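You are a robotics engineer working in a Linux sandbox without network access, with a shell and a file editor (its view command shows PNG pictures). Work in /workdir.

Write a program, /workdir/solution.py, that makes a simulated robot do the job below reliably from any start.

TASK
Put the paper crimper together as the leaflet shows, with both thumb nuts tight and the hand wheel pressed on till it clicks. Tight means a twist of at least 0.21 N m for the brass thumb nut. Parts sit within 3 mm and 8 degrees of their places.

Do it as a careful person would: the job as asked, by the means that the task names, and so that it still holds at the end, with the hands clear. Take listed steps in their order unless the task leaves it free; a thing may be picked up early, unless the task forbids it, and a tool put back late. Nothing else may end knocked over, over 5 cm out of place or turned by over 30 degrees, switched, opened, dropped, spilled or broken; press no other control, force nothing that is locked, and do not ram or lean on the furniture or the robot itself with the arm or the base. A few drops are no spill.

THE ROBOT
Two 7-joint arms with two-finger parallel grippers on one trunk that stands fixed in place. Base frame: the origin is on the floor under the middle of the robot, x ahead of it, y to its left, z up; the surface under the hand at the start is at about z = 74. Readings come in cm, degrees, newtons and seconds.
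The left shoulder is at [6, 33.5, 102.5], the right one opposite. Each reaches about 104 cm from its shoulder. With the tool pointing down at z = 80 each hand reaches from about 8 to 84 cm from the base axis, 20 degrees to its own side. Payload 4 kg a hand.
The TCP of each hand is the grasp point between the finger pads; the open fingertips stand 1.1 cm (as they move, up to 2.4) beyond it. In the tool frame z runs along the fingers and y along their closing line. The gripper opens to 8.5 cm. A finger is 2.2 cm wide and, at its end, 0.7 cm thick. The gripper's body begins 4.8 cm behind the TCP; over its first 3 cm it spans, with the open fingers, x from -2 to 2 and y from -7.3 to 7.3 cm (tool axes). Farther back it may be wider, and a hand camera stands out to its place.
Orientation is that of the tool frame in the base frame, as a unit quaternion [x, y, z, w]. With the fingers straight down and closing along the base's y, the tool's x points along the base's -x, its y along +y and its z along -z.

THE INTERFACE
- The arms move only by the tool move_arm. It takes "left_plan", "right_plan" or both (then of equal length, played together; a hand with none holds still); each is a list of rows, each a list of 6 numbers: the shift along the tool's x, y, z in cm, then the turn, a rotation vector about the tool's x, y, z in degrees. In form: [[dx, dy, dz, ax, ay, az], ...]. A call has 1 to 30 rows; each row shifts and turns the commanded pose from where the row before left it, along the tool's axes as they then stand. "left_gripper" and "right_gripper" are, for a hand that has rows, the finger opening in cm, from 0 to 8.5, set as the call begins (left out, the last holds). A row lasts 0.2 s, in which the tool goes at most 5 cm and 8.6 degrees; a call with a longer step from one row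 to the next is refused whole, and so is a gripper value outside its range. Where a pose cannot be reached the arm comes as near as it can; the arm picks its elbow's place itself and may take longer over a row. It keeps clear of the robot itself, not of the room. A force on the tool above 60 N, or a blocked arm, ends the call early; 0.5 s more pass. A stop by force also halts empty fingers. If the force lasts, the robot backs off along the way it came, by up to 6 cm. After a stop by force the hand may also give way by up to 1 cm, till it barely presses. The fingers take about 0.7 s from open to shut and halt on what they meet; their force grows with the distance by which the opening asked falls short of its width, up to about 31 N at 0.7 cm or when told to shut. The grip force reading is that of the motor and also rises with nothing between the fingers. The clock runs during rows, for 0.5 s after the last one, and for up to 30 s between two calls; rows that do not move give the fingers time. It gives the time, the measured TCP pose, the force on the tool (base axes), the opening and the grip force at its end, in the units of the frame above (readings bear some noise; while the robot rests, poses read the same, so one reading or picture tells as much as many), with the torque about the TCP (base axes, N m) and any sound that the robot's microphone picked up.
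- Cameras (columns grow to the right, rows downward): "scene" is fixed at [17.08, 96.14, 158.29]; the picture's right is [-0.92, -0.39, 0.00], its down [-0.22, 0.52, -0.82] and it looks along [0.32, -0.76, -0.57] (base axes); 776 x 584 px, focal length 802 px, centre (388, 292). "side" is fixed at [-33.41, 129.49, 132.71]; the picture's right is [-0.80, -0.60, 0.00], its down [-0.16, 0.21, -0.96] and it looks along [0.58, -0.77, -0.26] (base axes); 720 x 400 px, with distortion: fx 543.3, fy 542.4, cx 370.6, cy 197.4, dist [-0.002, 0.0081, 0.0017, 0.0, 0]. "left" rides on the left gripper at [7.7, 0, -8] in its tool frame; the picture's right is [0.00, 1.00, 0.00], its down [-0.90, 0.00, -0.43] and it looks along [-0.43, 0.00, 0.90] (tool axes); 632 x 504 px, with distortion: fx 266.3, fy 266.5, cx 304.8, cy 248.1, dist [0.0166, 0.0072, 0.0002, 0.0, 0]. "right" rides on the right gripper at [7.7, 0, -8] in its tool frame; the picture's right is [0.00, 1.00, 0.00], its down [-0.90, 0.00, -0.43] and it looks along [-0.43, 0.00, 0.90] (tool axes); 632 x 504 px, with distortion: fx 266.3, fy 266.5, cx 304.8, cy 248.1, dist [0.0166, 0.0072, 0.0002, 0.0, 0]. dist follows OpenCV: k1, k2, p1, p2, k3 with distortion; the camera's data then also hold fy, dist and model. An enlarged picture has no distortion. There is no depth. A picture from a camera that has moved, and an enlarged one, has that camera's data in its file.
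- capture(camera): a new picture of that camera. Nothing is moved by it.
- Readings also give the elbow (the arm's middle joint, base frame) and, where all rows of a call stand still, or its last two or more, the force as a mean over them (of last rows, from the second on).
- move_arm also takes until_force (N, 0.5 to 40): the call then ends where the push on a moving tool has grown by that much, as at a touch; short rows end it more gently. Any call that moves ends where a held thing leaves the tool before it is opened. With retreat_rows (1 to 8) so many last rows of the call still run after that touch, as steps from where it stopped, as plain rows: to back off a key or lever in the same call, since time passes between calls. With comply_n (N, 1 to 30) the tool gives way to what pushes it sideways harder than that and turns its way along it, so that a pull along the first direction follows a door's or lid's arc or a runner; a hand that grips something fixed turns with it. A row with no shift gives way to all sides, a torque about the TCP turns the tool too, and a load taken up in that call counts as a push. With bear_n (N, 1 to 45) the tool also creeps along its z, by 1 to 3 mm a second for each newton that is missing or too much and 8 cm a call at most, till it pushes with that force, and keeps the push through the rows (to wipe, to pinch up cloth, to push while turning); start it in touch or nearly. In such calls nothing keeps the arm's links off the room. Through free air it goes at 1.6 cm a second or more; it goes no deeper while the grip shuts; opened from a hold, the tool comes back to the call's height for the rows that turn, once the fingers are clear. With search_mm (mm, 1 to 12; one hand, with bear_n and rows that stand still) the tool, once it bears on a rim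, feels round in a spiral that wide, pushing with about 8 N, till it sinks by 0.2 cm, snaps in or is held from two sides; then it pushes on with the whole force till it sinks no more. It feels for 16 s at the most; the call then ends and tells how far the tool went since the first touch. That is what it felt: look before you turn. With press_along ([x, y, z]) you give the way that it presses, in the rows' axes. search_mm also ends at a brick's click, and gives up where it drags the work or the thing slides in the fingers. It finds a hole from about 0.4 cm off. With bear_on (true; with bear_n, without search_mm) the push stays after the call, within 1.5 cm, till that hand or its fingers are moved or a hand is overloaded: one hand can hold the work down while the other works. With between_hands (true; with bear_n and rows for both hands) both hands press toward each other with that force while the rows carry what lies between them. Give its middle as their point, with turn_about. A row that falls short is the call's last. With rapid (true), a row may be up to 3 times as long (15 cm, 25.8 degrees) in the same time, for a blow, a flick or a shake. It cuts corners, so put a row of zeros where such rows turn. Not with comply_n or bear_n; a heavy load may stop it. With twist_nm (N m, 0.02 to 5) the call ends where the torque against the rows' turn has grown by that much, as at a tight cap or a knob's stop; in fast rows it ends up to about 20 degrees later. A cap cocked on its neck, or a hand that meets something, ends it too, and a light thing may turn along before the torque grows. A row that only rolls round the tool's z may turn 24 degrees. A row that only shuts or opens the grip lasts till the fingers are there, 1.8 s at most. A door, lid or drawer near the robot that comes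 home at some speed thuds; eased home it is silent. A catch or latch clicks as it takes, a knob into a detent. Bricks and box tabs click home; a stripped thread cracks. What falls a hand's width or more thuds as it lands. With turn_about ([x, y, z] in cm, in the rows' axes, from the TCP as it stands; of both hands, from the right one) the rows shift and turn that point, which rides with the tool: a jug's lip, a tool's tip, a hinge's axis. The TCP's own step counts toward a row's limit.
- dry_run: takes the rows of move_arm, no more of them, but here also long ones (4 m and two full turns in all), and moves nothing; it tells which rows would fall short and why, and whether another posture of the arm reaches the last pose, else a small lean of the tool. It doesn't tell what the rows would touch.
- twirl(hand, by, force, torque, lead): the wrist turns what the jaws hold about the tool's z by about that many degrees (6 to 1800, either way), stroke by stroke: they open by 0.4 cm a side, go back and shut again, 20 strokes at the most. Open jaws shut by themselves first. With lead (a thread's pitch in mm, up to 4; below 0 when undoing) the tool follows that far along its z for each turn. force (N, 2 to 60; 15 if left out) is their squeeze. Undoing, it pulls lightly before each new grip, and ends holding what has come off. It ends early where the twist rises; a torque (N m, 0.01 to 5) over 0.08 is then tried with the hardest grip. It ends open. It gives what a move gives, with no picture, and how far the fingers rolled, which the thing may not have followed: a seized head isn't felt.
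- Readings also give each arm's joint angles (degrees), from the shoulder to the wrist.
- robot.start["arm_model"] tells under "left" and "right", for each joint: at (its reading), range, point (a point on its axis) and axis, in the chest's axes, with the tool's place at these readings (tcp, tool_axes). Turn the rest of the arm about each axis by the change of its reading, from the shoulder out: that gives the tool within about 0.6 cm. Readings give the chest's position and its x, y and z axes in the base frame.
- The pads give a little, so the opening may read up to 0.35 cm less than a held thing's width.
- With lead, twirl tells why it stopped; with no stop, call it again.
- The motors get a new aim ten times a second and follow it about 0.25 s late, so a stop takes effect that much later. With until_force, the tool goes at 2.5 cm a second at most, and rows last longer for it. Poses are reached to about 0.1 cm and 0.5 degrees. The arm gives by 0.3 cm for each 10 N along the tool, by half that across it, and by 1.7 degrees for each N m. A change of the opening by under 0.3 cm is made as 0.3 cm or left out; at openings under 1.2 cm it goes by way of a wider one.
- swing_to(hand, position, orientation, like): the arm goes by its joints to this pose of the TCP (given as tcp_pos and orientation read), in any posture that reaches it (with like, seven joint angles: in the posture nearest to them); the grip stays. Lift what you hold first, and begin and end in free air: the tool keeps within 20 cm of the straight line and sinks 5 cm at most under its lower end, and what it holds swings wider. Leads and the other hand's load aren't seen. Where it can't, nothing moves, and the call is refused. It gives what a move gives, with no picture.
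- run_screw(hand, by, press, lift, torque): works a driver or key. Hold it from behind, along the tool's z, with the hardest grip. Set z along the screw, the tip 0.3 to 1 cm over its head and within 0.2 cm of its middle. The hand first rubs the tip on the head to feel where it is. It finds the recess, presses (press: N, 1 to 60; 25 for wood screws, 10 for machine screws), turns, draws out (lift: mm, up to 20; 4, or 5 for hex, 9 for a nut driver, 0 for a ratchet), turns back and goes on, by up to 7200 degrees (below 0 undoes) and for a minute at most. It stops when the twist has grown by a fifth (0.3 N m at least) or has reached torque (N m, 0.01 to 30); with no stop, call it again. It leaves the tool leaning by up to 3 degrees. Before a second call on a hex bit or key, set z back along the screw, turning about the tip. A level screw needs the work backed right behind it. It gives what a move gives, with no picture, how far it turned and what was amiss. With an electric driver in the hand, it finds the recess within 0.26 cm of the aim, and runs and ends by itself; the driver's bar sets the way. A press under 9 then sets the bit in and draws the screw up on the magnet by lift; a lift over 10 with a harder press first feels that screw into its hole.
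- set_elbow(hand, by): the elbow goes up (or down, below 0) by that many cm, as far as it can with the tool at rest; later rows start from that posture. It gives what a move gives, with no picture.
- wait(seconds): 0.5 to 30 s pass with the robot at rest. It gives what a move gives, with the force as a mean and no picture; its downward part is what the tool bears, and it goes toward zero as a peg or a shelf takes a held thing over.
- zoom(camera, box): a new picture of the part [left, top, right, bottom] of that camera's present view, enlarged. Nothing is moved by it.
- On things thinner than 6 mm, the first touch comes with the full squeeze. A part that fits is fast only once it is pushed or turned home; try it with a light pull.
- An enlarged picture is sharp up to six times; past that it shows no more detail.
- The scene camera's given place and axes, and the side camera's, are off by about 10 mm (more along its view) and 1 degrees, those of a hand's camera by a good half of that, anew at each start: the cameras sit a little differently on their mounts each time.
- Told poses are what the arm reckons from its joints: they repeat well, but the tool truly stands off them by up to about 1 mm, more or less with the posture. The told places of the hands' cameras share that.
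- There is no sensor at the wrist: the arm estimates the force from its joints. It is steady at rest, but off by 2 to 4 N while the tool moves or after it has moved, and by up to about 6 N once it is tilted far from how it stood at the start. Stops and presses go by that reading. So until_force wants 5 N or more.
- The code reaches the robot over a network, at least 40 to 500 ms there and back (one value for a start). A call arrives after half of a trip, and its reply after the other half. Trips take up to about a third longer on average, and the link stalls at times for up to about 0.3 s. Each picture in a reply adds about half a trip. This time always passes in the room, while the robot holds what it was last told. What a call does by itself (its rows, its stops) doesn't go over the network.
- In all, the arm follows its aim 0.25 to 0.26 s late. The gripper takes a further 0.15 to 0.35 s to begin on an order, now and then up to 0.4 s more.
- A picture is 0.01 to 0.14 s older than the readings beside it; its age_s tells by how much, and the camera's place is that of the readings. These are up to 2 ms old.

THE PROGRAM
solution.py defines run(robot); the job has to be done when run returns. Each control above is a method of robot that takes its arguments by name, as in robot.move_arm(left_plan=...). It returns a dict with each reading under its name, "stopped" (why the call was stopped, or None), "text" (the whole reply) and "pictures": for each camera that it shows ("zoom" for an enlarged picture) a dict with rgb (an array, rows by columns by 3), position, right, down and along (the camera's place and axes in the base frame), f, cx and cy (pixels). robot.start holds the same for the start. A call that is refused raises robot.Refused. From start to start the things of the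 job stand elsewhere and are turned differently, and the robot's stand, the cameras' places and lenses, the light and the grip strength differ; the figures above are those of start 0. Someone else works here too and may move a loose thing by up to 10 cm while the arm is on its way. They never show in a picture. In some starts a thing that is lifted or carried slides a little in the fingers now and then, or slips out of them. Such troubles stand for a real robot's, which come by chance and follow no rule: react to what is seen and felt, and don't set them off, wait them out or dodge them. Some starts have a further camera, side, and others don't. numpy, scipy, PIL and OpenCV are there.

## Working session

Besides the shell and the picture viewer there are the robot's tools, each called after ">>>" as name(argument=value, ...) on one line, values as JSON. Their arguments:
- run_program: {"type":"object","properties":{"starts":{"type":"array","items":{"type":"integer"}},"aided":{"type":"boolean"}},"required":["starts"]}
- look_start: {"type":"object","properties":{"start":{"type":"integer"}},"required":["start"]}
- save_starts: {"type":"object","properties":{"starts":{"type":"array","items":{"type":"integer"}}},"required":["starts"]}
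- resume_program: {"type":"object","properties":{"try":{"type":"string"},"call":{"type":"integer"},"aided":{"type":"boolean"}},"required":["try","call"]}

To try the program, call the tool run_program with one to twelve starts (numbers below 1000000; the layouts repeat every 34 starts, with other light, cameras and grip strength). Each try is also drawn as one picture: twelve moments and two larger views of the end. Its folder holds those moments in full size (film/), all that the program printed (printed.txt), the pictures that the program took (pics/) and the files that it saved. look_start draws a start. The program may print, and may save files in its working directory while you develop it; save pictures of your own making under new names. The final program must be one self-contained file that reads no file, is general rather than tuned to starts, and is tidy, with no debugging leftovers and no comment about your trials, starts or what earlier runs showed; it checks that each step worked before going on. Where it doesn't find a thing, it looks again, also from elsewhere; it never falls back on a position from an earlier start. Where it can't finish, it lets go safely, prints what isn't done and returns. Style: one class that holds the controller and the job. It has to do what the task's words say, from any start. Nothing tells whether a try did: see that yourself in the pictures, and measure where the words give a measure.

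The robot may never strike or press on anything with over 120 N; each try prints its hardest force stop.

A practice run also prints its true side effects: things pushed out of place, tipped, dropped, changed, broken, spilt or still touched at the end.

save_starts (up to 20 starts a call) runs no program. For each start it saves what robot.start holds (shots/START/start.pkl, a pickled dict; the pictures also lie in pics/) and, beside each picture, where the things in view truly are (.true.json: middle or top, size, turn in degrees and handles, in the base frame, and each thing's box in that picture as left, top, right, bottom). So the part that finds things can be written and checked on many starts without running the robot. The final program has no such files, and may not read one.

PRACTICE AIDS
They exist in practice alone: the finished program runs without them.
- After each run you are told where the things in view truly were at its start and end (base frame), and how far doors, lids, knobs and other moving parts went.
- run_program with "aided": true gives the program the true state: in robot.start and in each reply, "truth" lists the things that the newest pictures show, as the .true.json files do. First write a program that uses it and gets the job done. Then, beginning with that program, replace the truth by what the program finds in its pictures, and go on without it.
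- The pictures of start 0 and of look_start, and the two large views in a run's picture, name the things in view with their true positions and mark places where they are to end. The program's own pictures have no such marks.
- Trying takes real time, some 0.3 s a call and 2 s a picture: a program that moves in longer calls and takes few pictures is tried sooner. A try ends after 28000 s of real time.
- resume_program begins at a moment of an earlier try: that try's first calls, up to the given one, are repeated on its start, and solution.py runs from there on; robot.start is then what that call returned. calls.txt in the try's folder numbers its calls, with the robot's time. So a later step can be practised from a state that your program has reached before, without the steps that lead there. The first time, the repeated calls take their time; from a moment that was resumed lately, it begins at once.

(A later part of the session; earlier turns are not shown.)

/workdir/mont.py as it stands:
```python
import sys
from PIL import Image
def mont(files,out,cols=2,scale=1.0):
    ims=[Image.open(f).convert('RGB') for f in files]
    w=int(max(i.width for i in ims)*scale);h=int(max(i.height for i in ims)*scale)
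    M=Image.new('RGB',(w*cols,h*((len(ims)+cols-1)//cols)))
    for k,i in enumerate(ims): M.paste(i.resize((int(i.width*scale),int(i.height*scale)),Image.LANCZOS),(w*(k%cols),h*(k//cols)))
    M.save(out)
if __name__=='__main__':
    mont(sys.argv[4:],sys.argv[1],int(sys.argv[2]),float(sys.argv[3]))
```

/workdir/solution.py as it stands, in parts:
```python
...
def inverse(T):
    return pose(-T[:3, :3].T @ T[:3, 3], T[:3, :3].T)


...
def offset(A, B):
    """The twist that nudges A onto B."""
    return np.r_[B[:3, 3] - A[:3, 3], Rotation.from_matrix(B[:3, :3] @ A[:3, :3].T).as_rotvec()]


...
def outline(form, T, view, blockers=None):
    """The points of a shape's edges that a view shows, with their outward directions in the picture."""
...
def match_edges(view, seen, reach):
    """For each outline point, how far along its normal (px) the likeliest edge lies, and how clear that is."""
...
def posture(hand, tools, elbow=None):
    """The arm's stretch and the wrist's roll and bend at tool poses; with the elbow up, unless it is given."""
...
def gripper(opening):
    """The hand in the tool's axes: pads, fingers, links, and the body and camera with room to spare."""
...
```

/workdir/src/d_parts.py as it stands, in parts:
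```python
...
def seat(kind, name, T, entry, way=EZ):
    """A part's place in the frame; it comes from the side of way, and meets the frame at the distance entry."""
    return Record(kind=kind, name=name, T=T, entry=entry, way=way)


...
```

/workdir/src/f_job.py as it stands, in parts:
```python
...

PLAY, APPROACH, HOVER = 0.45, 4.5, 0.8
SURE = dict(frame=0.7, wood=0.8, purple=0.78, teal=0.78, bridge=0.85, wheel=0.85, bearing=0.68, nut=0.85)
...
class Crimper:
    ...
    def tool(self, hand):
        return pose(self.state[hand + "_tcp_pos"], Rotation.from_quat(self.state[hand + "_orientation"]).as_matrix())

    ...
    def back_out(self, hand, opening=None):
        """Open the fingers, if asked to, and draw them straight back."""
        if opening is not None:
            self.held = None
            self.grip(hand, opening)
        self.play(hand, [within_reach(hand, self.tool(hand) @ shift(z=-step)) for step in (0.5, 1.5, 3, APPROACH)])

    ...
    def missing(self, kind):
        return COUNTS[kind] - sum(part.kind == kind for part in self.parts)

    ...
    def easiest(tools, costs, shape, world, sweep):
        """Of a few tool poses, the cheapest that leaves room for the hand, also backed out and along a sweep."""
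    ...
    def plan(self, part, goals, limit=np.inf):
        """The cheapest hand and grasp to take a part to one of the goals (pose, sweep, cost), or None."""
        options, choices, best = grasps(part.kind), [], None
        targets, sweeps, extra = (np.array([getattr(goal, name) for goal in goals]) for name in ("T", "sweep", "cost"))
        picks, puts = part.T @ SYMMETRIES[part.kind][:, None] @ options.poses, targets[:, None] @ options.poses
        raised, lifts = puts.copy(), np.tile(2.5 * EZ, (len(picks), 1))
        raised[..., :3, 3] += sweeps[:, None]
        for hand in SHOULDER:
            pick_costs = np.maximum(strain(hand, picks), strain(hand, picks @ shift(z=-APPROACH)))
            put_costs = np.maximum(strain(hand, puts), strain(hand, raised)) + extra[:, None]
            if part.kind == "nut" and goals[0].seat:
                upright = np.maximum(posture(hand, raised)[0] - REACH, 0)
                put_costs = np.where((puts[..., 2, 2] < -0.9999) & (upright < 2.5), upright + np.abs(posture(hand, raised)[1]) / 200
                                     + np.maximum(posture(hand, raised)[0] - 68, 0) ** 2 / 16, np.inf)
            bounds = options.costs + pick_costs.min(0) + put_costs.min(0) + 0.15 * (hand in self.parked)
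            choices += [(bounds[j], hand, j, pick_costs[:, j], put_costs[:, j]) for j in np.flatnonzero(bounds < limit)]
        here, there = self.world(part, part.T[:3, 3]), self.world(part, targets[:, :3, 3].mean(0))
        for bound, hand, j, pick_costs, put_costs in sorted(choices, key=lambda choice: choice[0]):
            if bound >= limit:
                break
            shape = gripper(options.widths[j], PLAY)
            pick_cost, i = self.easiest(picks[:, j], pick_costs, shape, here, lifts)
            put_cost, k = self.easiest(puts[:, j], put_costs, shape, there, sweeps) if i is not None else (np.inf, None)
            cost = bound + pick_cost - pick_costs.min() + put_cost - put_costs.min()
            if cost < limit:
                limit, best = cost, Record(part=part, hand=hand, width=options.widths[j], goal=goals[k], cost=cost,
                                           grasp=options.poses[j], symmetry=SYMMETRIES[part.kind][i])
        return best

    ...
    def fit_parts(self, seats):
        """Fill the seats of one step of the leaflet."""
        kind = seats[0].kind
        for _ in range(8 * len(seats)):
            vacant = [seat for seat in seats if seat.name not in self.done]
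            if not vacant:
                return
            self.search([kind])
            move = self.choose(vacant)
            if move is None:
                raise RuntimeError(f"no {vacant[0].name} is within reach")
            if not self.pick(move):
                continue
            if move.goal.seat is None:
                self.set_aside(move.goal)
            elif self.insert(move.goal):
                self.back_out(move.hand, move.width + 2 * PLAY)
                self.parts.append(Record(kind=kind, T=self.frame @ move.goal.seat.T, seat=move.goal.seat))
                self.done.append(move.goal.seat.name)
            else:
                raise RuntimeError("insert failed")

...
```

```bash
cd /workdir; python3 - <<'E'
import re
p='src/f_job.py'; s=open(p).read()
s=s.replace("PLAY, APPROACH, HOVER = 0.45, 4.5, 0.8","PLAY, RELEASE, APPROACH, HOVER = 0.45, 0.22, 4.5, 0.8")
s=s.replace("""            shape = gripper(options.widths[j], PLAY)
            pick_cost, i = self.easiest(picks[:, j], pick_costs, shape, here, lifts)
            put_cost, k = self.easiest(puts[:, j], put_costs, shape, there, sweeps) if i is not None else (np.inf, None)
""","""            width = options.widths[j]
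            pick_cost, i = self.easiest(picks[:, j], pick_costs, gripper(width, PLAY), here, lifts)
            if i is None:
                continue
            put_cost, k = self.easiest(puts[:, j], put_costs, gripper(width, RELEASE), there, sweeps)
""")
s=s.replace("width=options.widths[j], goal","width=width, goal")
s=s.replace("""                self.back_out(move.hand, move.width + 2 * PLAY)
                self.parts""","""                self.back_out(move.hand, move.width + 2 * RELEASE)
                self.parts""")
open(p,'w').write(s)
E
cat > harness.py <<'E'


# ======== development harness
import pickle, base64, time, traceback
from PIL import Image
np.set_printoptions(precision=2, suppress=True, linewidth=200)
LOG = open("log.txt", "w")
def log(*a): print(*a, file=LOG, flush=True)
def ypr(T): return np.r_[T[:3,3],Rotation.from_matrix(T[:3,:3]).as_euler('xyz',degrees=True)]
def tw(A,B): return offset(A,B)*np.repeat([1,180/np.pi],3)
class Proxy:
    def __init__(s, robot, n=0): s.r, s.n, s.start, s.Refused = robot, n, robot.start, robot.Refused
    def __getattr__(s, name):
        def call(**k):
            s.n += 1
            try: r = getattr(s.r, name)(**k)
            except s.r.Refused as e:
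                log(f"  #{s.n} {name} REFUSED {e}"); raise
            h = k.get("hand") or ("left" if "left_plan" in k else "right")
            if name not in ("zoom", "capture"):
                o = {a: (len(b) if a.endswith("plan") else np.round(b, 2).tolist() if not isinstance(b, str) else b) for a, b in k.items()}
                extra = {a: b for a, b in r.items() if not a.startswith(("left_", "right_", "chest")) and a not in ("text", "pictures", "clock", "stopped", "truth")}
                log(f"  #{s.n} t{r.get('clock')} {name} {o} p{r.get(h+'_tcp_pos')} F{r.get(h+'_wrist_force')} M{r.get(h+'_torque')} w{r.get(h+'_grip_width')} g{r.get(h+'_finger_force')}", r.get("stopped") or "", extra or "")
            s.last = r
            return r
        return call
def draw(view, items):
    im = view.rgb.astype(np.uint8).copy()
    for form, T, bl in items:
        s = outline(form, T, view, bl)
        if len(s.points) < 1: continue
        miss, cl, _ = match_edges(view, s, 0.06)
        ok = (np.abs(miss) < np.maximum(1.2, 0.05 * s.scale)) & (cl > .25)
        for p, o in zip(s.pixels, ok): cv2.circle(im, tuple(np.round(p * 16).astype(int)), 20, (0,255,0) if o else (255,0,0), -1, cv2.LINE_AA, 4)
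    return im
SEATS = {s.name: s for st in STEPS for s in st}
class Dev(Crimper):
    def snap(s):
        d = {k: v for k, v in s.__dict__.items() if k not in ("robot", "state", "view")}
        return pickle.dumps(d)
    def save(s, tag, items):
        im = draw(s.view, items); cv2.putText(im, f"{s.robot.n} {tag}", (5, 20), 0, 0.7, (255, 255, 0), 2)
        Image.fromarray(im).save(f"ov_{s.robot.n:04d}_{tag.split()[0]}.jpg", quality=85)
    def look(s, hand, *a, **k):
        s.view = super().look(hand, *a, **k)
        open(f"look_{s.robot.n:04d}.pkl", "wb").write(pickle.dumps((s.snap(), {k: v for k, v in s.state.items() if k.startswith(("left_", "right_"))}, hand, a, k)))
        return s.view
    def survey(s, *a):
        super().survey(*a); log("survey", a, {k: s.missing(k) for k in COUNTS if s.missing(k)})
        s.save("survey", [(FORMS[p.kind], p.T, None) for p in s.parts])
    def look_again(s, hand, part, *a, **k):
        old = part.T; r = super().look_again(hand, part, *a, **k)
        log(f"#{s.robot.n} look_again", part.kind, r, ypr(part.T), "moved", tw(old, part.T))
        s.save(f"again {part.kind} {r}", [(FORMS[part.kind], part.T, s.view.blockers)]); return r
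    def choose(s, *a, **k):
        open(f"state_{s.robot.n:04d}.pkl", "wb").write(s.snap())
        t = time.process_time(); m = super().choose(*a, **k)
        if m:
            G = m.part.T @ m.symmetry @ m.grasp; P = m.goal.T @ m.grasp
            f = lambda T: '%.0f/%.0f/%.0f l%.0f' % (*posture(m.hand, T), np.degrees(np.arccos(-T[2, 2])))
            log(f"#{s.robot.n} CHOOSE {m.goal.seat.name if m.goal.seat else 'TABLE ' + m.part.kind} {m.hand} c{m.cost:.1f} w{m.width} pick {f(G)} put {f(P)} tcp {m.grasp[:3,3]} cam {P[:2,0]} {time.process_time()-t:.1f}s")
        return m
    def measure_held(s, view, *a, **k):
        old = s.held.T; r = super().measure_held(view, *a, **k); s.bl = view.blockers
        log(f"#{s.robot.n} held {s.held.kind} score {r:.2f} moved", tw(old, s.held.T)); del s.bl
        s.ov = None; s._bl = view.blockers; return r
    def line_up(s, goal, *a, **k):
        r = super().line_up(goal, *a, **k); h = s.held
        if r is None: log("line_up None"); return r
        F = r @ h.T @ inverse(goal.seat.T @ goal.symmetry)
        log(f"#{s.robot.n} line_up frame", tw(s.frame, F), "home", ypr(r))
        s.save(f"line {h.kind}", [(FORMS[h.kind], s.tool(h.hand) @ h.T, s._bl), (FORMS["frame"], F, s.view.blockers)]); del s._bl
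        return r
    def prepare(s):
        if s.frame is None:
            super().prepare(); log("frame", ypr(s.frame), [ypr(c) for c in s.correction.values()])
def run(robot):
    job = Dev(Proxy(robot, RESUME_CALL))
    if RESUME:
        job.__dict__.update(pickle.loads(base64.b64decode(RESUME)))
        for p in job.parts: p.seat = p.seat and SEATS[p.seat.name]
    try:
        job.run()
    except Exception:
        print(traceback.format_exc()[-700:]); log(traceback.format_exc())
    print("calls", job.robot.n, "clock", job.state["clock"], "done", len(job.done))
E
cat > build.py <<'E'
import sys,glob,base64
src=''.join(open(f).read() for f in sorted(glob.glob('/workdir/src/*.py')))
a=sys.argv[1:]
if a[:1]!=['final']:
    src+=open('/workdir/harness.py').read()
    if len(a)>=2 and a[0]!='-':
        st=open(glob.glob(f'/workdir/runs/{a[0]}*/state_{int(a[1]):04d}.pkl')[0],'rb').read()
        src+=f"RESUME_CALL, RESUME = {a[1]}, {base64.b64encode(st)!r}\n"
    else: src+="RESUME_CALL, RESUME = 0, None\n"
    if len(a)>2: src+=a[2]+"\n"
compile(src,'s','exec'); open('/workdir/solution.py','w').write(src)
E
export OMP_NUM_THREADS=1 OPENBLAS_NUM_THREADS=1; python3 t13.py 0 4 3
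```

```text
{'wood': 1140, 'purple': 258, 'teal': 258, 'bearing': 5280, 'bridge': 436, 'nut': 352, 'wheel': 1152} 1.4934422969818115
== 0 [64.5 -6.5]
front wooden block         l c0.1 w4.2 pick 57/-67/50 l0 put 67/-53/67 l0 tcp [ 0. -0. -1.] cam [ 0. -1.] 0.0 s
rear wooden block          r c0.5 w4.2 pick 53/-77/45 l0 put 70/67/75 l0 tcp [ 0. -0. -1.] cam [-0.  1.] 0.1 s
purple roller              l c1.3 w3.0 pick 69/-83/60 l12 put 69/-61/69 l8 tcp [-0.   0.2  1.8] cam [-0. -1.] 0.8 s
lower left bearing block   l c0.9 w3.7 pick 59/47/53 l0 put 68/29/72 l0 tcp [-0.  -0.  -2.5] cam [1. 0.] 2.4 s
lower right bearing block  r c1.1 w3.7 pick 63/-32/59 lnan put 62/-19/62 l0 tcp [0.5 0.  2.5] cam [1. 0.] 1.2 s
teal roller                r c0.2 w3.0 pick 68/86/58 l10 put 65/65/68 l0 tcp [-0.   0.   1.5] cam [0. 1.] 0.1 s
upper left bearing block   l c1.2 w2.2 pick 52/54/47 l17 put 68/118/74 l0 tcp [ 0.   1.6 -2.2] cam [-0.  1.] 0.5 s
TABLE bearing              l c6.6 w3.7 pick 52/125/43 l38 put 45/-42/33 l37 tcp [-2.3 -0.  -1.1] cam [-0.8  0. ] 0.6 s
upper right bearing block  r c0.7 w2.2 pick 48/58/37 l0 put 63/73/65 l0 tcp [-0.   1.6  2.2] cam [0. 1.] 0.6 s
bridge                     l c0.9 w4.8 pick 67/-83/66 l8 put 70/-60/77 l8 tcp [-0.   0.2  1.6] cam [-0. -1.] 0.1 s
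left thumb nut             r c0.5 w2.7 pick 61/108/56 l0 put 68/-1/78 l0 tcp [ 0.  -0.  -2.2] cam [0.9 0.5] 0.5 s
TABLE nut                  l c0.6 w2.7 pick 62/105/55 l8 put 60/-39/59 l8 tcp [-0.  -0.3  2.2] cam [-0. -1.] 0.4 s
right thumb nut            r c0.5 w2.7 pick 49/56/38 l0 put 65/11/72 l0 tcp [-0.   0.   2.2] cam [0.9 0.5] 0.3 s
hand wheel                 r c0.0 w4.4 pick 65/94/63 l0 put 62/74/61 l0 tcp [-0.  -0.4  1.3] cam [0. 1.] 0.8 s
== 4 [69.5  3.5]
front wooden block         l c0.2 w4.2 pick 49/8/29 l9 put 66/-63/65 l0 tcp [-0.  0.  1.] cam [-0. -1.] 0.1 s
rear wooden block          l c3.0 w4.2 pick 69/97/67 l22 put 73/-75/80 l15 tcp [ 0.   0.4 -1.6] cam [ 0. -1.] 0.1 s
purple roller              l c1.5 w3.0 pick 70/-93/58 l17 put 69/-70/70 l8 tcp [-0.   0.2  1.8] cam [-0. -1.] 0.6 s
lower left bearing block   l c1.2 w3.7 pick 65/-134/63 l0 put 68/20/73 l0 tcp [-0.  -0.  -2.5] cam [1. 0.] 2.7 s
lower right bearing block  l c1.9 w3.7 pick 49/52/27 l15 put 67/39/58 l15 tcp [0.6 0.  2.4] cam [ 1. -0.] 1.6 s
teal roller                r c1.3 w3.0 pick 70/85/59 l17 put 67/62/59 l12 tcp [-0.  -0.2  1.8] cam [-0.  1.] 0.1 s
upper left bearing block   l c2.0 w3.7 pick 68/-19/68 l23 put 65/22/62 l8 tcp [-0.3  0.   2.5] cam [1. 0.] 0.4 s
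TABLE bearing              l c6.3 w3.7 pick 66/-121/73 l38 put 39/-26/29 l37 tcp [-1.7 -0.  -1.3] cam [-0.8  0. ] 0.6 s
upper right bearing block  r c1.1 w2.2 pick 55/62/43 l8 put 69/71/75 l8 tcp [-0.   1.8  2.1] cam [0. 1.] 0.5 s
bridge                     l c1.6 w4.8 pick 71/-90/77 l8 put 70/-69/78 l8 tcp [-0.   0.2  1.6] cam [-0. -1.] 0.1 s
right thumb nut            r c3.8 w2.7 pick 59/-51/53 l0 put 74/5/103 l0 tcp [ 0.  -0.  -2.2] cam [0.9 0.5] 0.4 s
TABLE nut                  r c0.3 w2.7 pick 64/-21/61 l0 put 59/51/52 l0 tcp [ 0.  -0.  -2.2] cam [-0.  1.] 0.1 s
left thumb nut             l c0.5 w2.7 pick 55/93/46 l0 put 68/-9/78 l0 tcp [ 0.  -0.  -2.2] cam [ 0.9 -0.5] 0.2 s
hand wheel                 r c0.4 w4.4 pick 65/-96/57 l8 put 66/65/61 l8 tcp [ 0.  -0.4 -1.3] cam [-0.  1.] 1.0 s
== 3 [59.5  8.5]
front wooden block         r c0.1 w4.2 pick 49/33/39 l0 put 64/49/62 l0 tcp [ 0. -0. -1.] cam [-0.  1.] 0.0 s
rear wooden block          l c0.2 w4.2 pick 45/90/34 l0 put 64/-67/63 l0 tcp [ 0. -0. -1.] cam [ 0. -1.] 0.0 s
purple roller              l c0.5 w3.0 pick 68/-89/70 l0 put 60/-65/55 l0 tcp [-0.   0.   1.5] cam [-0. -1.] 0.8 s
lower right bearing block  l c0.8 w3.7 pick 45/-3/34 l0 put 63/31/64 l0 tcp [-0.  -0.  -2.5] cam [1. 0.] 2.4 s
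lower left bearing block   l c0.8 w3.7 pick 53/46/44 l0 put 57/18/55 l0 tcp [-0.  -0.  -2.5] cam [1. 0.] 1.0 s
teal roller                r c0.3 w3.0 pick 68/73/65 l5 put 67/49/67 l5 tcp [-0.   0.   1.5] cam [0. 1.] 0.0 s
upper left bearing block   l c1.1 w3.7 pick 48/95/37 l0 put 58/18/59 l0 tcp [0.5 0.  2.5] cam [1. 0.] 0.5 s
upper right bearing block  l c1.7 w2.2 pick 67/5/71 l25 put 67/127/77 l8 tcp [-0.   1.8  1.7] cam [0. 1.] 0.1 s
bridge                     l c0.1 w4.8 pick 61/91/56 l0 put 61/-65/63 l0 tcp [-0.   0.   1.7] cam [-0. -1.] 0.0 s
right thumb nut            l c0.3 w2.7 pick 63/-39/60 lnan put 65/-0/73 l0 tcp [ 0.  -0.  -2.2] cam [ 0.9 -0.5] 0.4 s
left thumb nut             r c4.3 w2.7 pick 64/-82/61 l0 put 73/-13/94 l0 tcp [-0.   0.   1.9] cam [0.9 0.5] 0.2 s
hand wheel                 r c0.0 w4.4 pick 60/80/55 l0 put 63/60/63 l0 tcp [-0.  -0.4  1.3] cam [0. 1.] 0.8 s/workdir/t13.py:22: RuntimeWarning: invalid value encountered in arccos
  G=m.part.T@m.symmetry@m.grasp; P=m.goal.T@m.grasp; f=lambda T:'%.0f/%.0f/%.0f l%.0f'%(*posture(m.hand,T),np.degrees(np.arccos(-T[2,2])))
```

```bash
cd /workdir; python3 build.py - - "STEPS[6:]=[]"
```

```text
(no output)
```

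>>> run_program(starts=[0])

```text
start 0: the program ran to its end; ended at 175 s after 71 calls; force stops 0; side effects: none; picture: runs/009_start0/film.png
truly, at the start (base frame, cm): wooden feed block middle [58.5, 11.5, 76.6], turned -90.0 degrees; wooden feed block middle [58.9, -31.3, 76.6], turned 105.0 degrees; purple crimping roller middle [78.8, 17.0, 76.7], turned -4.0 degrees; teal crimping roller middle [78.8, -30.1, 76.7], turned 0.0 degrees; bearing block middle [57.3, 31.1, 75.4], turned 81.0 degrees; bearing block middle [65.4, 32.3, 75.1], turned 147.0 degrees; bearing block middle [53.0, 9.1, 75.0], turned -80.0 degrees; bearing block middle [63.5, 22.2, 75.9], turned 126.0 degrees; crimper bridge middle [71.5, 17.0, 76.3], turned -90.0 degrees; brass thumb nut middle [66.1, -27.9, 75.6], turned -127.0 degrees; brass thumb nut middle [63.3, 6.4, 75.6], turned -2.0 degrees; red hand wheel middle [70.0, -37.4, 77.1], turned 0.0 degrees; crimper frame middle [64.5, -6.5, 80.4], turned -90.0 degrees; crimper project board middle [69.0, -6.5, 75.7], turned -90.0 degrees
truly, at the end (base frame, cm): wooden feed block middle [59.0, -6.5, 78.0], turned -90.0 degrees; wooden feed block middle [70.0, -6.4, 78.0], turned -89.0 degrees; purple crimping roller middle [78.8, 17.0, 76.7], turned -7.0 degrees; teal crimping roller middle [78.8, -30.1, 76.7], turned -1.0 degrees; bearing block middle [57.3, 31.1, 75.4], turned 81.0 degrees; bearing block middle [65.4, 32.3, 75.1], turned 147.0 degrees; bearing block middle [53.0, 9.1, 75.0], turned -80.0 degrees; bearing block middle [63.5, 22.2, 75.9], turned 126.0 degrees; crimper bridge middle [71.5, 17.0, 76.3], turned -90.0 degrees; brass thumb nut middle [66.1, -27.9, 75.6], turned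 -127.0 degrees; brass thumb nut middle [63.3, 6.4, 75.6], turned -2.0 degrees; red hand wheel middle [70.0, -37.4, 77.1], turned 0.0 degrees; crimper project board middle [69.0, -6.5, 75.7], turned -90.0 degrees; crimper frame middle [64.5, -6.5, 80.4], turned -90.0 degrees; crimper leaflet middle [95.1, -10.2, 87.3], turned -91.0 degrees; glue stick middle [103.5, 45.5, 78.8], turned -100.0 degrees
 File "solution.py", line 1117, in fit_parts
    if not self.pick(move):
           ~~~~~~~~~^^^^^^
  File "solution.py", line 1029, in pick
    if not self.look_again(hand, part):
           ~~~~~~~~~~~~~~~^^^^^^^^^^^^
  File "solution.py", line 1193, in look_again
    old = part.T; r = super().look_again(hand, part, *a, **k)
                      ~~~~~~~~~~~~~~~~~~^^^^^^^^^^^^^^^^^^^^^
  File "solution.py", line 930, in look_again
    T, sureness = locate(part.kind, view, place, self.world(part, place), [part.T] * in_holder, 1.2)
                                                                          ~~~~~~~~~^~~~~~~~~~~
TypeError: can't multiply sequence by non-int of type 'numpy.bool'

calls 71 clock 174.5 done 2
```

```bash
cd /workdir; cut -c1-260 runs/009_start0/log.txt | head -70; cd runs/009_start0; python3 ../../mont.py ../../v/a.png 3 0.8 ov_*again* ov_*line*
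```

```text
  #1 t5.5 move_arm {'left_plan': 24} p[36.0, 43.95, 101.94] F[0.4, -0.2, 1.5] M[0.01, -0.12, 0.0] w8.53 g0.1  {"left joints allow a turn about the tool's z of": [150.0, -190.0]}
  #2 t11.4 move_arm {'right_plan': 25, 'right_gripper': 8.5} p[56.49, -1.45, 111.46] F[-0.9, -0.1, -0.6] M[-0.02, -0.12, 0.04] w8.53 g0.0  {"right joints allow a turn about the tool's z of": [140.0, -220.0]}
  #4 t16.2 move_arm {'right_plan': 11, 'right_gripper': 8.5} p[61.64, -3.21, 99.82] F[-1.4, 0.6, 0.9] M[-0.28, -0.13, -0.04] w8.53 g0.1  {"right joints allow a turn about the tool's z of": [90.0, -280.0]}
  #6 t21.1 move_arm {'right_plan': 15, 'right_gripper': 8.5} p[54.82, -8.56, 93.58] F[-0.4, -0.5, 2.5] M[-0.11, 0.27, 0.06] w8.53 g0.1  {"right joints allow a turn about the tool's z of": [220.0, -230.0]}
  #8 t26.1 move_arm {'right_plan': 15, 'right_gripper': 8.5} p[65.73, -11.12, 99.7] F[-0.2, 0.9, 0.2] M[-0.3, -0.06, 0.07] w8.53 g0.1  {"right joints allow a turn about the tool's z of": [260.0, -110.0]}
  #10 t31.4 move_arm {'right_plan': 17, 'right_gripper': 8.5} p[65.53, -28.56, 108.73] F[-0.1, 0.0, -0.7] M[-0.04, -0.05, -0.03] w8.53 g0.1  {"right joints allow a turn about the tool's z of": [170.0, -200.0]}
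survey ('right', (5, -22), 0) {'purple': 1, 'bridge': 1, 'wood': 1, 'bearing': 4, 'nut': 1}
  #12 t45.9 move_arm {'right_plan': 11} p[36.02, -44.02, 101.99] F[-0.2, 1.0, 1.1] M[-0.2, -0.05, 0.17] w8.53 g0.1  {"right joints allow a turn about the tool's z of": [190.0, -230.0]}
  #13 t50.7 move_arm {'left_plan': 16, 'left_gripper': 8.5} p[56.68, -3.2, 111.22] F[0.5, -0.5, 1.6] M[-0.02, -0.12, 0.07] w8.53 g0.0  {"left joints allow a turn about the tool's z of": [230.0, -140.0]}
  #15 t57.5 move_arm {'left_plan': 18, 'left_gripper': 8.5} p[64.31, -1.17, 99.49] F[-0.6, -0.5, 1.9] M[0.08, -0.26, 0.08] w8.53 g0.1  {"left joints allow a turn about the tool's z of": [110.0, -260.0]}
  #17 t62.2 move_arm {'left_plan': 14, 'left_gripper': 8.5} p[55.18, -3.88, 93.81] F[-0.4, -1.9, 1.8] M[0.36, -0.06, -0.03] w8.53 g0.0  {"left joints allow a turn about the tool's z of": [220.0, -210.0]}
  #19 t67.0 move_arm {'left_plan': 14, 'left_gripper': 8.5} p[59.32, -8.3, 99.59] F[0.3, -0.4, -0.3] M[0.0, 0.05, 0.06] w8.53 g0.0  {"left joints allow a turn about the tool's z of": [270.0, -100.0]}
  #21 t70.9 move_arm {'left_plan': 10, 'left_gripper': 8.5} p[64.29, 15.84, 108.49] F[-0.4, -0.2, -0.3] M[0.11, -0.25, 0.1] w8.53 g0.1  {"left joints allow a turn about the tool's z of": [200.0, -170.0]}
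survey ('left', (5, 22), 0) {}
frame [64.54 -6.56 74.97 -0.01  0.    0.08] [array([ 0.03, -0.12,  1.7 , -0.21, -0.01,  0.17]), array([-0.39, -0.27,  0.05,  0.21, -0.24, -0.06])]
#22 CHOOSE front wooden block left c0.1 w4.2 pick 57/-67/50 l1 put 67/-53/68 l0 tcp [ 0.   -0.   -1.04] cam [ 0. -1.] 0.3s
  #23 t84.8 move_arm {'left_plan': 19, 'left_gripper': 5.1} p[58.66, 11.46, 82.27] F[1.2, -0.3, 2.7] M[-0.03, 0.15, 0.13] w5.13 g0.1  {"left joints allow a turn about the tool's z of": [150.0, -280.0]}
#24 look_again wood True [58.54 11.48 76.43 -0.02 -1.56  0.07] moved [-0.05  0.04 -0.25 -0.26 -1.1  -0.03]
  #25 t87.5 move_arm {'left_plan': 2} p[58.34, 11.57, 80.45] F[0.9, -0.9, 0.9] M[0.12, 0.15, 0.25] w5.13 g0.1  {"left joints allow a turn about the tool's z of": [150.0, -280.0]}
  #26 t88.7 move_arm {'left_plan': 2} p[58.47, 11.44, 80.34] F[1.0, -0.8, 0.9] M[0.11, 0.03, 0.05] w5.13 g0.0  {"left joints allow a turn about the tool's z of": [150.0, -280.0]}
  #27 t89.9 move_arm {'left_plan': 2} p[58.44, 11.58, 80.52] F[0.5, -0.9, -0.1] M[0.1, 0.03, -0.02] w5.13 g0.2  {"left joints allow a turn about the tool's z of": [150.0, -280.0]}
  #28 t91.1 move_arm {'left_plan': 2} p[58.4, 11.38, 80.49] F[0.0, -1.8, 0.0] M[0.31, 0.13, 0.21] w5.13 g0.0  {"left joints allow a turn about the tool's z of": [150.0, -280.0]}
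  #29 t92.3 move_arm {'left_plan': 2} p[58.45, 11.56, 80.39] F[0.5, -1.7, -0.6] M[0.19, -0.11, 0.16] w5.13 g0.1  {"left joints allow a turn about the tool's z of": [150.0, -280.0]}
  #30 t94.5 move_arm {'left_plan': 5, 'until_force': 10} p[58.52, 11.41, 77.56] F[1.2, -0.1, -1.3] M[0.01, 0.07, 0.32] w5.13 g0.0  {"left joints allow a turn about the tool's z of": [150.0, -280.0]}
  #31 t95.7 move_arm {'left_plan': 2} p[58.45, 11.53, 77.46] F[0.5, 0.2, -0.2] M[0.14, 0.05, 0.15] w5.13 g0.1  {"left joints allow a turn about the tool's z of": [150.0, -280.0]}
  #32 t96.9 move_arm {'left_plan': 2} p[58.57, 11.46, 77.47] F[-0.7, 0.5, -1.0] M[-0.03, -0.22, 0.11] w5.13 g0.1  {"left joints allow a turn about the tool's z of": [150.0, -280.0]}
  #33 t98.1 move_arm {'left_plan': 2} p[58.5, 11.51, 77.39] F[0.4, 0.5, -0.7] M[-0.03, -0.04, 0.09] w5.13 g0.2  {"left joints allow a turn about the tool's z of": [150.0, -280.0]}
  #34 t99.3 move_arm {'left_plan': 2} p[58.52, 11.47, 77.52] F[1.0, 0.7, -0.4] M[-0.16, 0.18, 0.04] w5.13 g0.0  {"left joints allow a turn about the tool's z of": [150.0, -280.0]}
  #35 t100.5 move_arm {'left_plan': 2} p[58.52, 11.43, 77.44] F[0.3, 0.3, -0.5] M[0.0, 0.08, 0.16] w5.13 g0.0  {"left joints allow a turn about the tool's z of": [150.0, -280.0]}
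  #36 t102.5 move_arm {'left_plan': 3, 'left_gripper': 0.0} p[58.52, 11.43, 77.47] F[0.0, 0.4, -0.4] M[0.05, 0.07, 0.2] w4.22 g30.7  {"left joints allow a turn about the tool's z of": [150.0, -280.0]}
  #37 t104.1 move_arm {'left_plan': 4} p[58.53, 11.53, 80.31] F[-0.6, 0.8, -0.3] M[-0.08, -0.05, 0.16] w4.22 g30.7  {"left joints allow a turn about the tool's z of": [150.0, -280.0]}
  #38 t107.3 move_arm {'left_plan': 11} p[59.02, -6.76, 81.22] F[-0.8, -1.6, 1.8] M[0.23, -0.1, 0.13] w4.22 g30.5  {"left joints allow a turn about the tool's z of": [140.0, -240.0]}
#39 held wood score 0.89 moved [-0.14  0.08  0.13 -0.21  0.08  0.14]
#39 line_up frame [-0.09  0.05  0.03  0.05 -0.07 -0.05] home [  59.03   -6.66   78.87 -179.72    0.12  -89.83]
  #40 t109.4 move_arm {'left_plan': 2} p[59.02, -6.57, 80.62] F[-1.4, -0.9, -1.4] M[0.25, -0.24, 0.23] w4.22 g30.4  {"left joints allow a turn about the tool's z of": [140.0, -240.0]}
  #41 t110.6 move_arm {'left_plan': 2} p[59.02, -6.66, 80.76] F[-1.1, -0.6, -1.7] M[0.05, -0.22, 0.05] w4.22 g31.0  {"left joints allow a turn about the tool's z of": [140.0, -240.0]}
  #42 t111.9 move_arm {'left_plan': 2} p[59.02, -6.67, 80.82] F[0.5, -0.5, -1.0] M[0.08, 0.17, 0.19] w4.22 g31.0  {"left joints allow a turn about the tool's z of": [140.0, -240.0]}
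  #43 t113.1 move_arm {'left_plan': 2} p[59.01, -6.68, 80.71] F[-0.1, -0.6, -0.5] M[0.13, 0.06, 0.11] w4.22 g30.6  {"left joints allow a turn about the tool's z of": [140.0, -240.0]}
  #44 t114.3 move_arm {'left_plan': 2} p[59.11, -6.54, 80.8] F[-0.7, 0.3, 0.5] M[0.01, -0.26, 0.2] w4.22 g31.0  {"left joints allow a turn about the tool's z of": [140.0, -240.0]}
  #45 t116.7 move_arm {'left_plan': 10, 'until_force': 10} p[59.03, -6.63, 80.08] F[0.0, 1.3, -1.1] M[0.11, 0.0, 0.07] w4.22 g30.6 stopped in row 8 (left hand): the force on the tool changed by as much as was asked; the commanded pose now lies on the row's lin
  #46 t118.0 move_arm {'left_plan': 2} p[59.01, -6.77, 81.33] F[-0.1, -0.1, -1.5] M[0.01, -0.11, 0.16] w4.22 g30.0  {"left joints allow a turn about the tool's z of": [140.0, -240.0]}
#47 held wood score 0.89 moved [ 0.11 -0.06 -0.15 -0.1  -0.13 -0.01]
#47 line_up frame [-0.04 -0.01  0.07  0.03 -0.07 -0.03] home [  59.01   -6.61   78.77 -179.63   -0.04  -89.82]
  #48 t120.2 move_arm {'left_plan': 2} p[59.01, -6.61, 80.64] F[1.1, 0.2, -0.9] M[-0.07, 0.11, 0.06] w4.22 g31.1  {"left joints allow a turn about the tool's z of": [140.0, -240.0]}
  #49 t123.0 move_arm {'left_plan': 10, 'until_force': 10} p[58.98, -6.61, 78.85] F[-0.2, 1.3, 3.6] M[-0.04, 0.17, 0.43] w4.22 g30.5  {"left joints allow a turn about the tool's z of": [140.0, -250.0]}
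  #50 t125.0 move_arm {'left_plan': 3, 'left_gripper': 4.64} p[58.98, -6.61, 78.85] F[0.7, 0.6, 0.4] M[-0.2, 0.14, 0.37] w4.59 g0.0  {"left joints allow a turn about the tool's z of": [140.0, -250.0]}
  #51 t126.7 move_arm {'left_plan': 4} p[58.95, -6.56, 83.17] F[-0.1, -0.2, 1.6] M[0.06, 0.08, -0.03] w4.59 g0.1  {"left joints allow a turn about the tool's z of": [140.0, -240.0]}
#51 CHOOSE rear wooden block right c0.5 w4.2 pick 53/-78/45 l0 put 70/67/75 l0 tcp [ 0.   -0.   -1.04] cam [-0.  1.] 0.1s
  #52 t131.6 move_arm {'left_plan': 19} p[35.86, 44.03, 101.86] F[-1.0, -0.3, 0.8] M[0.19, -0.16, 0.11] w4.59 g0.0  {"left joints allow a turn about the tool's z of": [150.0, -190.0]}
  #53 t135.6 move_arm {'right_plan': 15, 'right_gripper': 5.1} p[58.99, -31.32, 82.19] F[-0.5, 0.3, 0.0] M[-0.08, -0.13, -0.09] w5.13 g0.0  {"right joints allow a turn about the tool's z of": [140.0, -300.0]}
#54 look_again wood True [ 58.93 -31.34  76.54  -0.12  -0.04  14.67] moved [-0.06 -0.02 -0.12 -0.03 -0.17 -0.09]
  #55 t138.1 move_arm {'right_plan': 2} p[58.94, -31.39, 80.59] F[-0.2, -0.1, 1.0] M[-0.1, 0.06, -0.04] w5.13 g0.0  {"right joints allow a turn about the tool's z of": [140.0, -300.0]}
  #56 t140.3 move_arm {'right_plan': 5, 'until_force': 10} p[58.93, -31.39, 77.52] F[-0.6, 2.4, 0.5] M[-0.48, -0.11, 0.09] w5.13 g0.0  {"right joints allow a turn about the tool's z of": [140.0, -300.0]}
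  #57 t141.5 move_arm {'right_plan': 2} p[58.87, -31.27, 77.58] F[-1.1, 1.6, 1.0] M[-0.37, -0.21, -0.1] w5.13 g0.0  {"right joints allow a turn about the tool's z of": [140.0, -300.0]}
  #58 t142.7 move_arm {'right_plan': 2} p[58.98, -31.31, 77.67] F[0.2, 0.1, -0.4] M[-0.14, 0.09, -0.06] w5.13 g0.1  {"right joints allow a turn about the tool's z of": [140.0, -300.0]}
  #59 t143.9 move_arm {'right_plan': 2} p[58.88, -31.38, 77.54] F[0.9, 1.6, -0.4] M[-0.37, 0.19, 0.01] w5.13 g0.0  {"right joints allow a turn about the tool's z of": [140.0, -300.0]}
  #60 t145.1 move_arm {'right_plan': 2} p[58.95, -31.31, 77.56] F[1.1, 0.7, 0.0] M[-0.19, 0.13, 0.12] w5.13 g0.0  {"right joints allow a turn about the tool's z of": [140.0, -300.0]}
  #61 t147.0 move_arm {'right_plan': 3, 'right_gripper': 0.0} p[58.97, -31.33, 77.61] F[0.9, 0.5, -0.4] M[-0.21, 0.22, -0.01] w4.22 g29.7  {"right joints allow a turn about the tool's z of": [140.0, -300.0]}
  #62 t148.6 move_arm {'right_plan': 4} p[58.91, -31.33, 80.35] F[-0.3, 2.2, -1.1] M[-0.46, -0.04, -0.05] w4.22 g30.4  {"right joints allow a turn about the tool's z of": [140.0, -300.0]}
  #63 t155.3 move_arm {'right_plan': 27} p[70.06, -6.58, 81.15] F[-0.8, 0.2, -1.8] M[-0.22, -0.11, 0.02] w4.22 g30.4  {"right joints allow a turn about the tool's z of": [240.0, -120.0]}
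#64 held wood score 0.90 moved [-0.14 -0.    0.11 -0.1  -0.11 -0.03]
#64 line_up frame [-0.03 -0.03  0.1  -0.04 -0.08  0.05] home [  70.02   -6.44   78.93 -179.97   -0.06   90.1 ]
  #65 t157.5 move_arm {'right_plan': 2} p[70.01, -6.44, 80.81] F[-0.4, 0.0, 0.5] M[-0.05, 0.09, -0.06] w4.22 g30.0  {"right joints allow a turn about the tool's z of": [240.0, -120.0]}
  #66 t160.3 move_arm {'right_plan': 10, 'until_force': 10} p[70.03, -6.37, 79.02] F[-1.8, 0.8, 3.7] M[-0.2, -0.07, -0.03] w4.22 g30.6  {"right joints allow a turn about the tool's z of": [240.0, -120.0]}
  #67 t162.4 move_arm {'right_plan': 3, 'right_gripper': 4.64} p[70.02, -6.38, 78.83] F[-0.6, 1.8, 1.1] M[-0.28, -0.09, -0.02] w4.59 g0.0  {"right joints allow a turn about the tool's z of": [240.0, -120.0]}
  #68 t164.1 move_arm {'right_plan': 4} p[69.99, -6.29, 83.39] F[-2.6, 1.7, -0.2] M[-0.28, -0.38, -0.12] w4.59 g0.0  {"right joints allow a turn about the tool's z of": [240.0, -120.0]}
#68 CHOOSE purple roller left c1.3 w3.0 pick 69/-84/59 l13 put 69/-61/70 l8 tcp [-0.    0.23  1.76] cam [ 0.   -0.99] 0.6s
  #69 t169.8 move_arm {'right_plan': 19} p[35.88, -43.94, 102.05] F[1.3, 1.7, 1.4] M[-0.58, 0.13, -0.12] w4.59 g0.0  {"right joints allow a turn about the tool's z of": [190.0, -160.0]}
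  #70 t174.5 move_arm {'left_plan': 18, 'left_gripper': 3.9} p[77.65, 17.72, 82.71] F[-0.2, -1.1, 1.1] M[0.18, -0.23, 0.17] w3.91 g0.1  {"left joints allow a turn about the tool's z of": [110.0, -270.0]}
Traceback (most recent call last):
```

View /workdir/v/a.png

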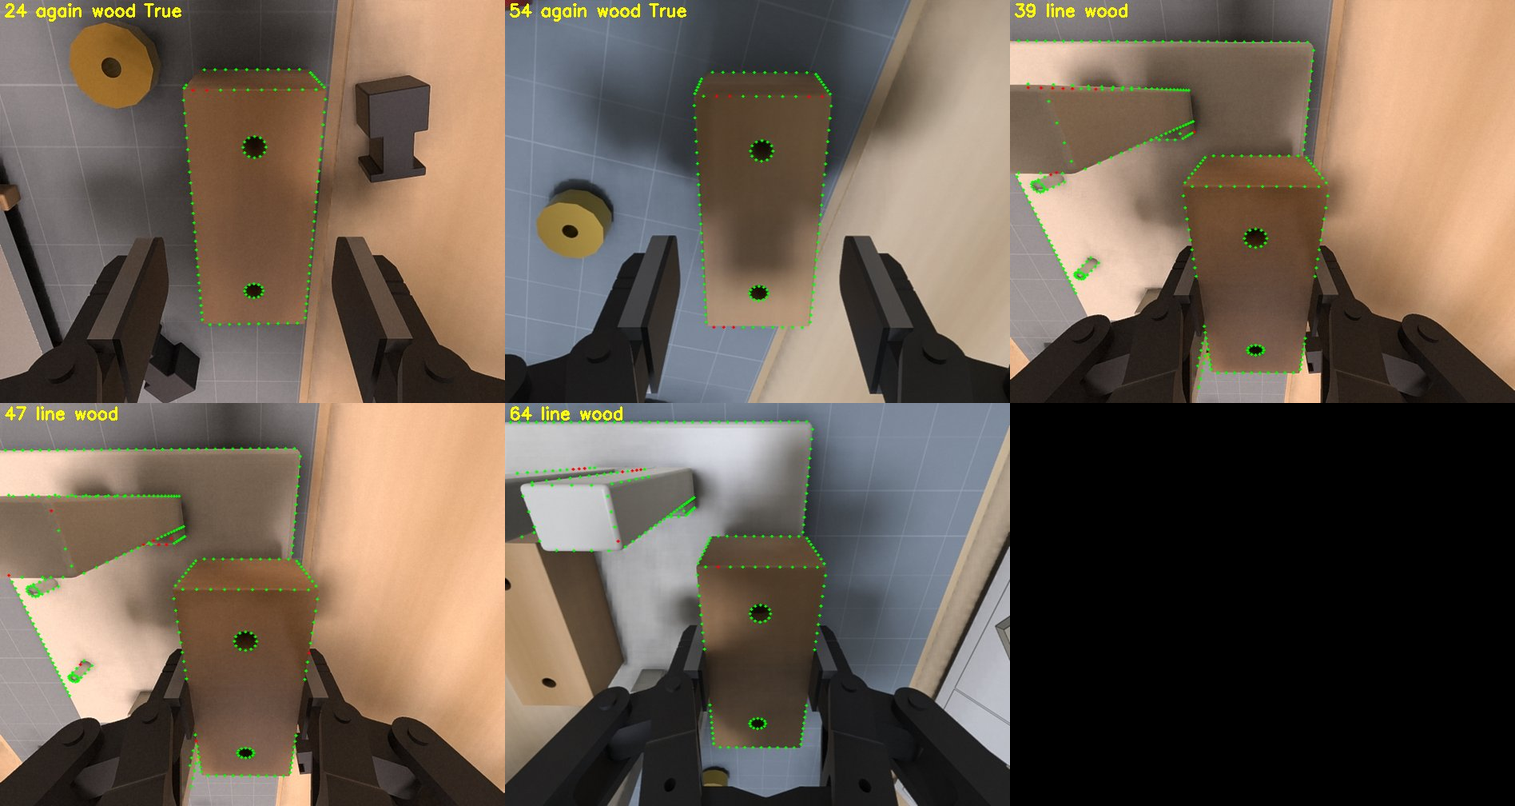

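```bash
cd /workdir; python3 - <<'E'
import json
for o in json.load(open('shots/0/pics/000_scene.true.json'))['things']: print({k:v for k,v in o.items() if k!='box'})
E
ls runs/009_start0/film; python3 -c "
from PIL import Image
im=Image.open('runs/009_start0/film.png'); print(im.size)"
```

```text
{'name': 'wooden feed block', 'centre': [58.5, 11.5, 76.6], 'size': [9.6, 4.2, 3.4], 'yaw': -90.0, 'tilt': 0, 'foot_top_z': [74.9, 78.3]}
{'name': 'wooden feed block', 'centre': [58.9, -31.3, 76.6], 'size': [9.6, 4.2, 3.4], 'yaw': 105.0, 'tilt': 0, 'foot_top_z': [74.9, 78.3]}
{'name': 'purple crimping roller', 'centre': [78.8, 17.0, 76.7], 'size': [3.0, 3.0, 18.0], 'yaw': -4.0, 'tilt': 90, 'foot_top_z': [75.2, 78.2]}
{'name': 'teal crimping roller', 'centre': [78.8, -30.1, 76.7], 'size': [3.0, 3.0, 20.2], 'yaw': 0.0, 'tilt': 90, 'foot_top_z': [75.2, 78.2]}
{'name': 'bearing block', 'centre': [57.3, 31.1, 75.4], 'size': [3.7, 2.2, 1.9], 'yaw': 81.0, 'tilt': 17, 'foot_top_z': [74.0, 76.9]}
{'name': 'bearing block', 'centre': [65.4, 32.3, 75.1], 'size': [3.7, 2.2, 1.9], 'yaw': 147.0, 'tilt': 90, 'foot_top_z': [74.0, 76.2]}
{'name': 'bearing block', 'centre': [53.0, 9.1, 75.0], 'size': [3.7, 2.2, 1.9], 'yaw': -80.0, 'tilt': 0, 'foot_top_z': [74.0, 75.9]}
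{'name': 'bearing block', 'centre': [63.5, 22.2, 75.9], 'size': [3.7, 2.2, 1.9], 'yaw': 126.0, 'tilt': 0, 'foot_top_z': [74.9, 76.8]}
{'name': 'crimper bridge', 'centre': [71.5, 17.0, 76.3], 'size': [16.0, 4.8, 0.8], 'yaw': -90.0, 'tilt': 0, 'foot_top_z': [75.9, 76.7]}
{'name': 'brass thumb nut', 'centre': [66.1, -27.9, 75.6], 'size': [2.8, 2.8, 1.5], 'yaw': -127.0, 'tilt': 0, 'foot_top_z': [74.9, 76.4]}
{'name': 'brass thumb nut', 'centre': [63.3, 6.4, 75.6], 'size': [2.8, 2.8, 1.5], 'yaw': -2.0, 'tilt': 0, 'foot_top_z': [74.9, 76.4]}
{'name': 'red hand wheel', 'centre': [70.0, -37.4, 77.1], 'size': [4.4, 4.4, 1.8], 'yaw': 0.0, 'tilt': 90, 'foot_top_z': [74.7, 79.5]}
{'name': 'crimper frame', 'centre': [64.5, -6.5, 80.4], 'size': [18.6, 16.0, 11.0], 'yaw': -90.0, 'tilt': 0, 'foot_top_z': [74.9, 85.9]}
{'name': 'crimper project board', 'centre': [69.0, -6.5, 75.7], 'size': [72.0, 28.0, 3.4], 'yaw': -90.0, 'tilt': 0, 'foot_top_z': [74.0, 77.4]}
00_0s.png
01_11s.png
02_26s.png
03_46s.png
04_58s.png
05_85s.png
06_96s.png
07_109s.png
08_123s.png
09_140s.png
10_157s.png
11_175s.png
(1280, 1000)
```

View /workdir/runs/009_start0/film.png

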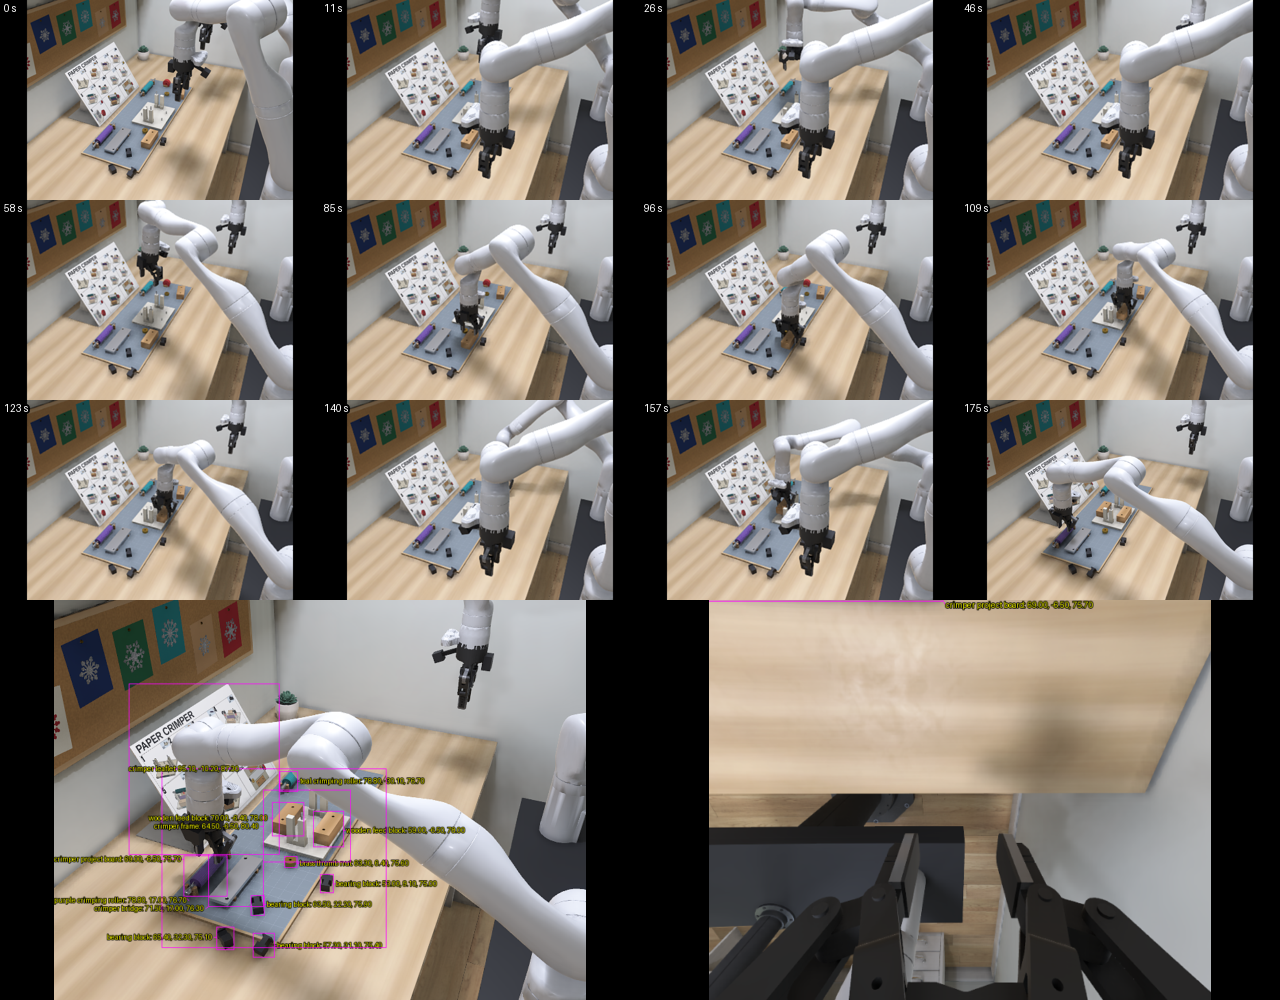

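```bash
cd /workdir; ls runs/009_start0/pics | grep png | tr '\n' ' '; python3 - <<'E'
from PIL import Image
a=Image.open('runs/009_start0/pics/064_zoom.png'); print(a.size)
b=Image.open('runs/009_start0/pics/039_zoom.png')
c=Image.open('runs/009_start0/film/11_175s.png'); print(c.size)
M=Image.new('RGB',(1800,900))
M.paste(a.crop((0,150,200,500)).resize((514,900),Image.LANCZOS),(0,0))
M.paste(b.crop((0,180,150,400)).resize((600,880),Image.LANCZOS),(520,0))
w,h=c.size
M.paste(c.crop((int(w*.38),int(h*.45),int(w*.6),int(h*.7))).resize((680,580),Image.LANCZOS),(1120,0))
M.save('v/a.png')
E
```

```text
000_left.png 000_right.png 000_scene.png 000_side.png 005_zoom.png 007_zoom.png 010_zoom.png 013_zoom.png 016_zoom.png 020_zoom.png 024_zoom.png 026_zoom.png 029_zoom.png 031_zoom.png 034_zoom.png 052_zoom.png 062_zoom.png 071_zoom.png 083_zoom.png 092_zoom.png Traceback (most recent call last):
  File "<stdin>", line 2, in <module>
    fp = builtins.open(filename, "rb")
FileNotFoundError: [Errno 2] No such file or directory: 'runs/009_start0/pics/064_zoom.png'
```

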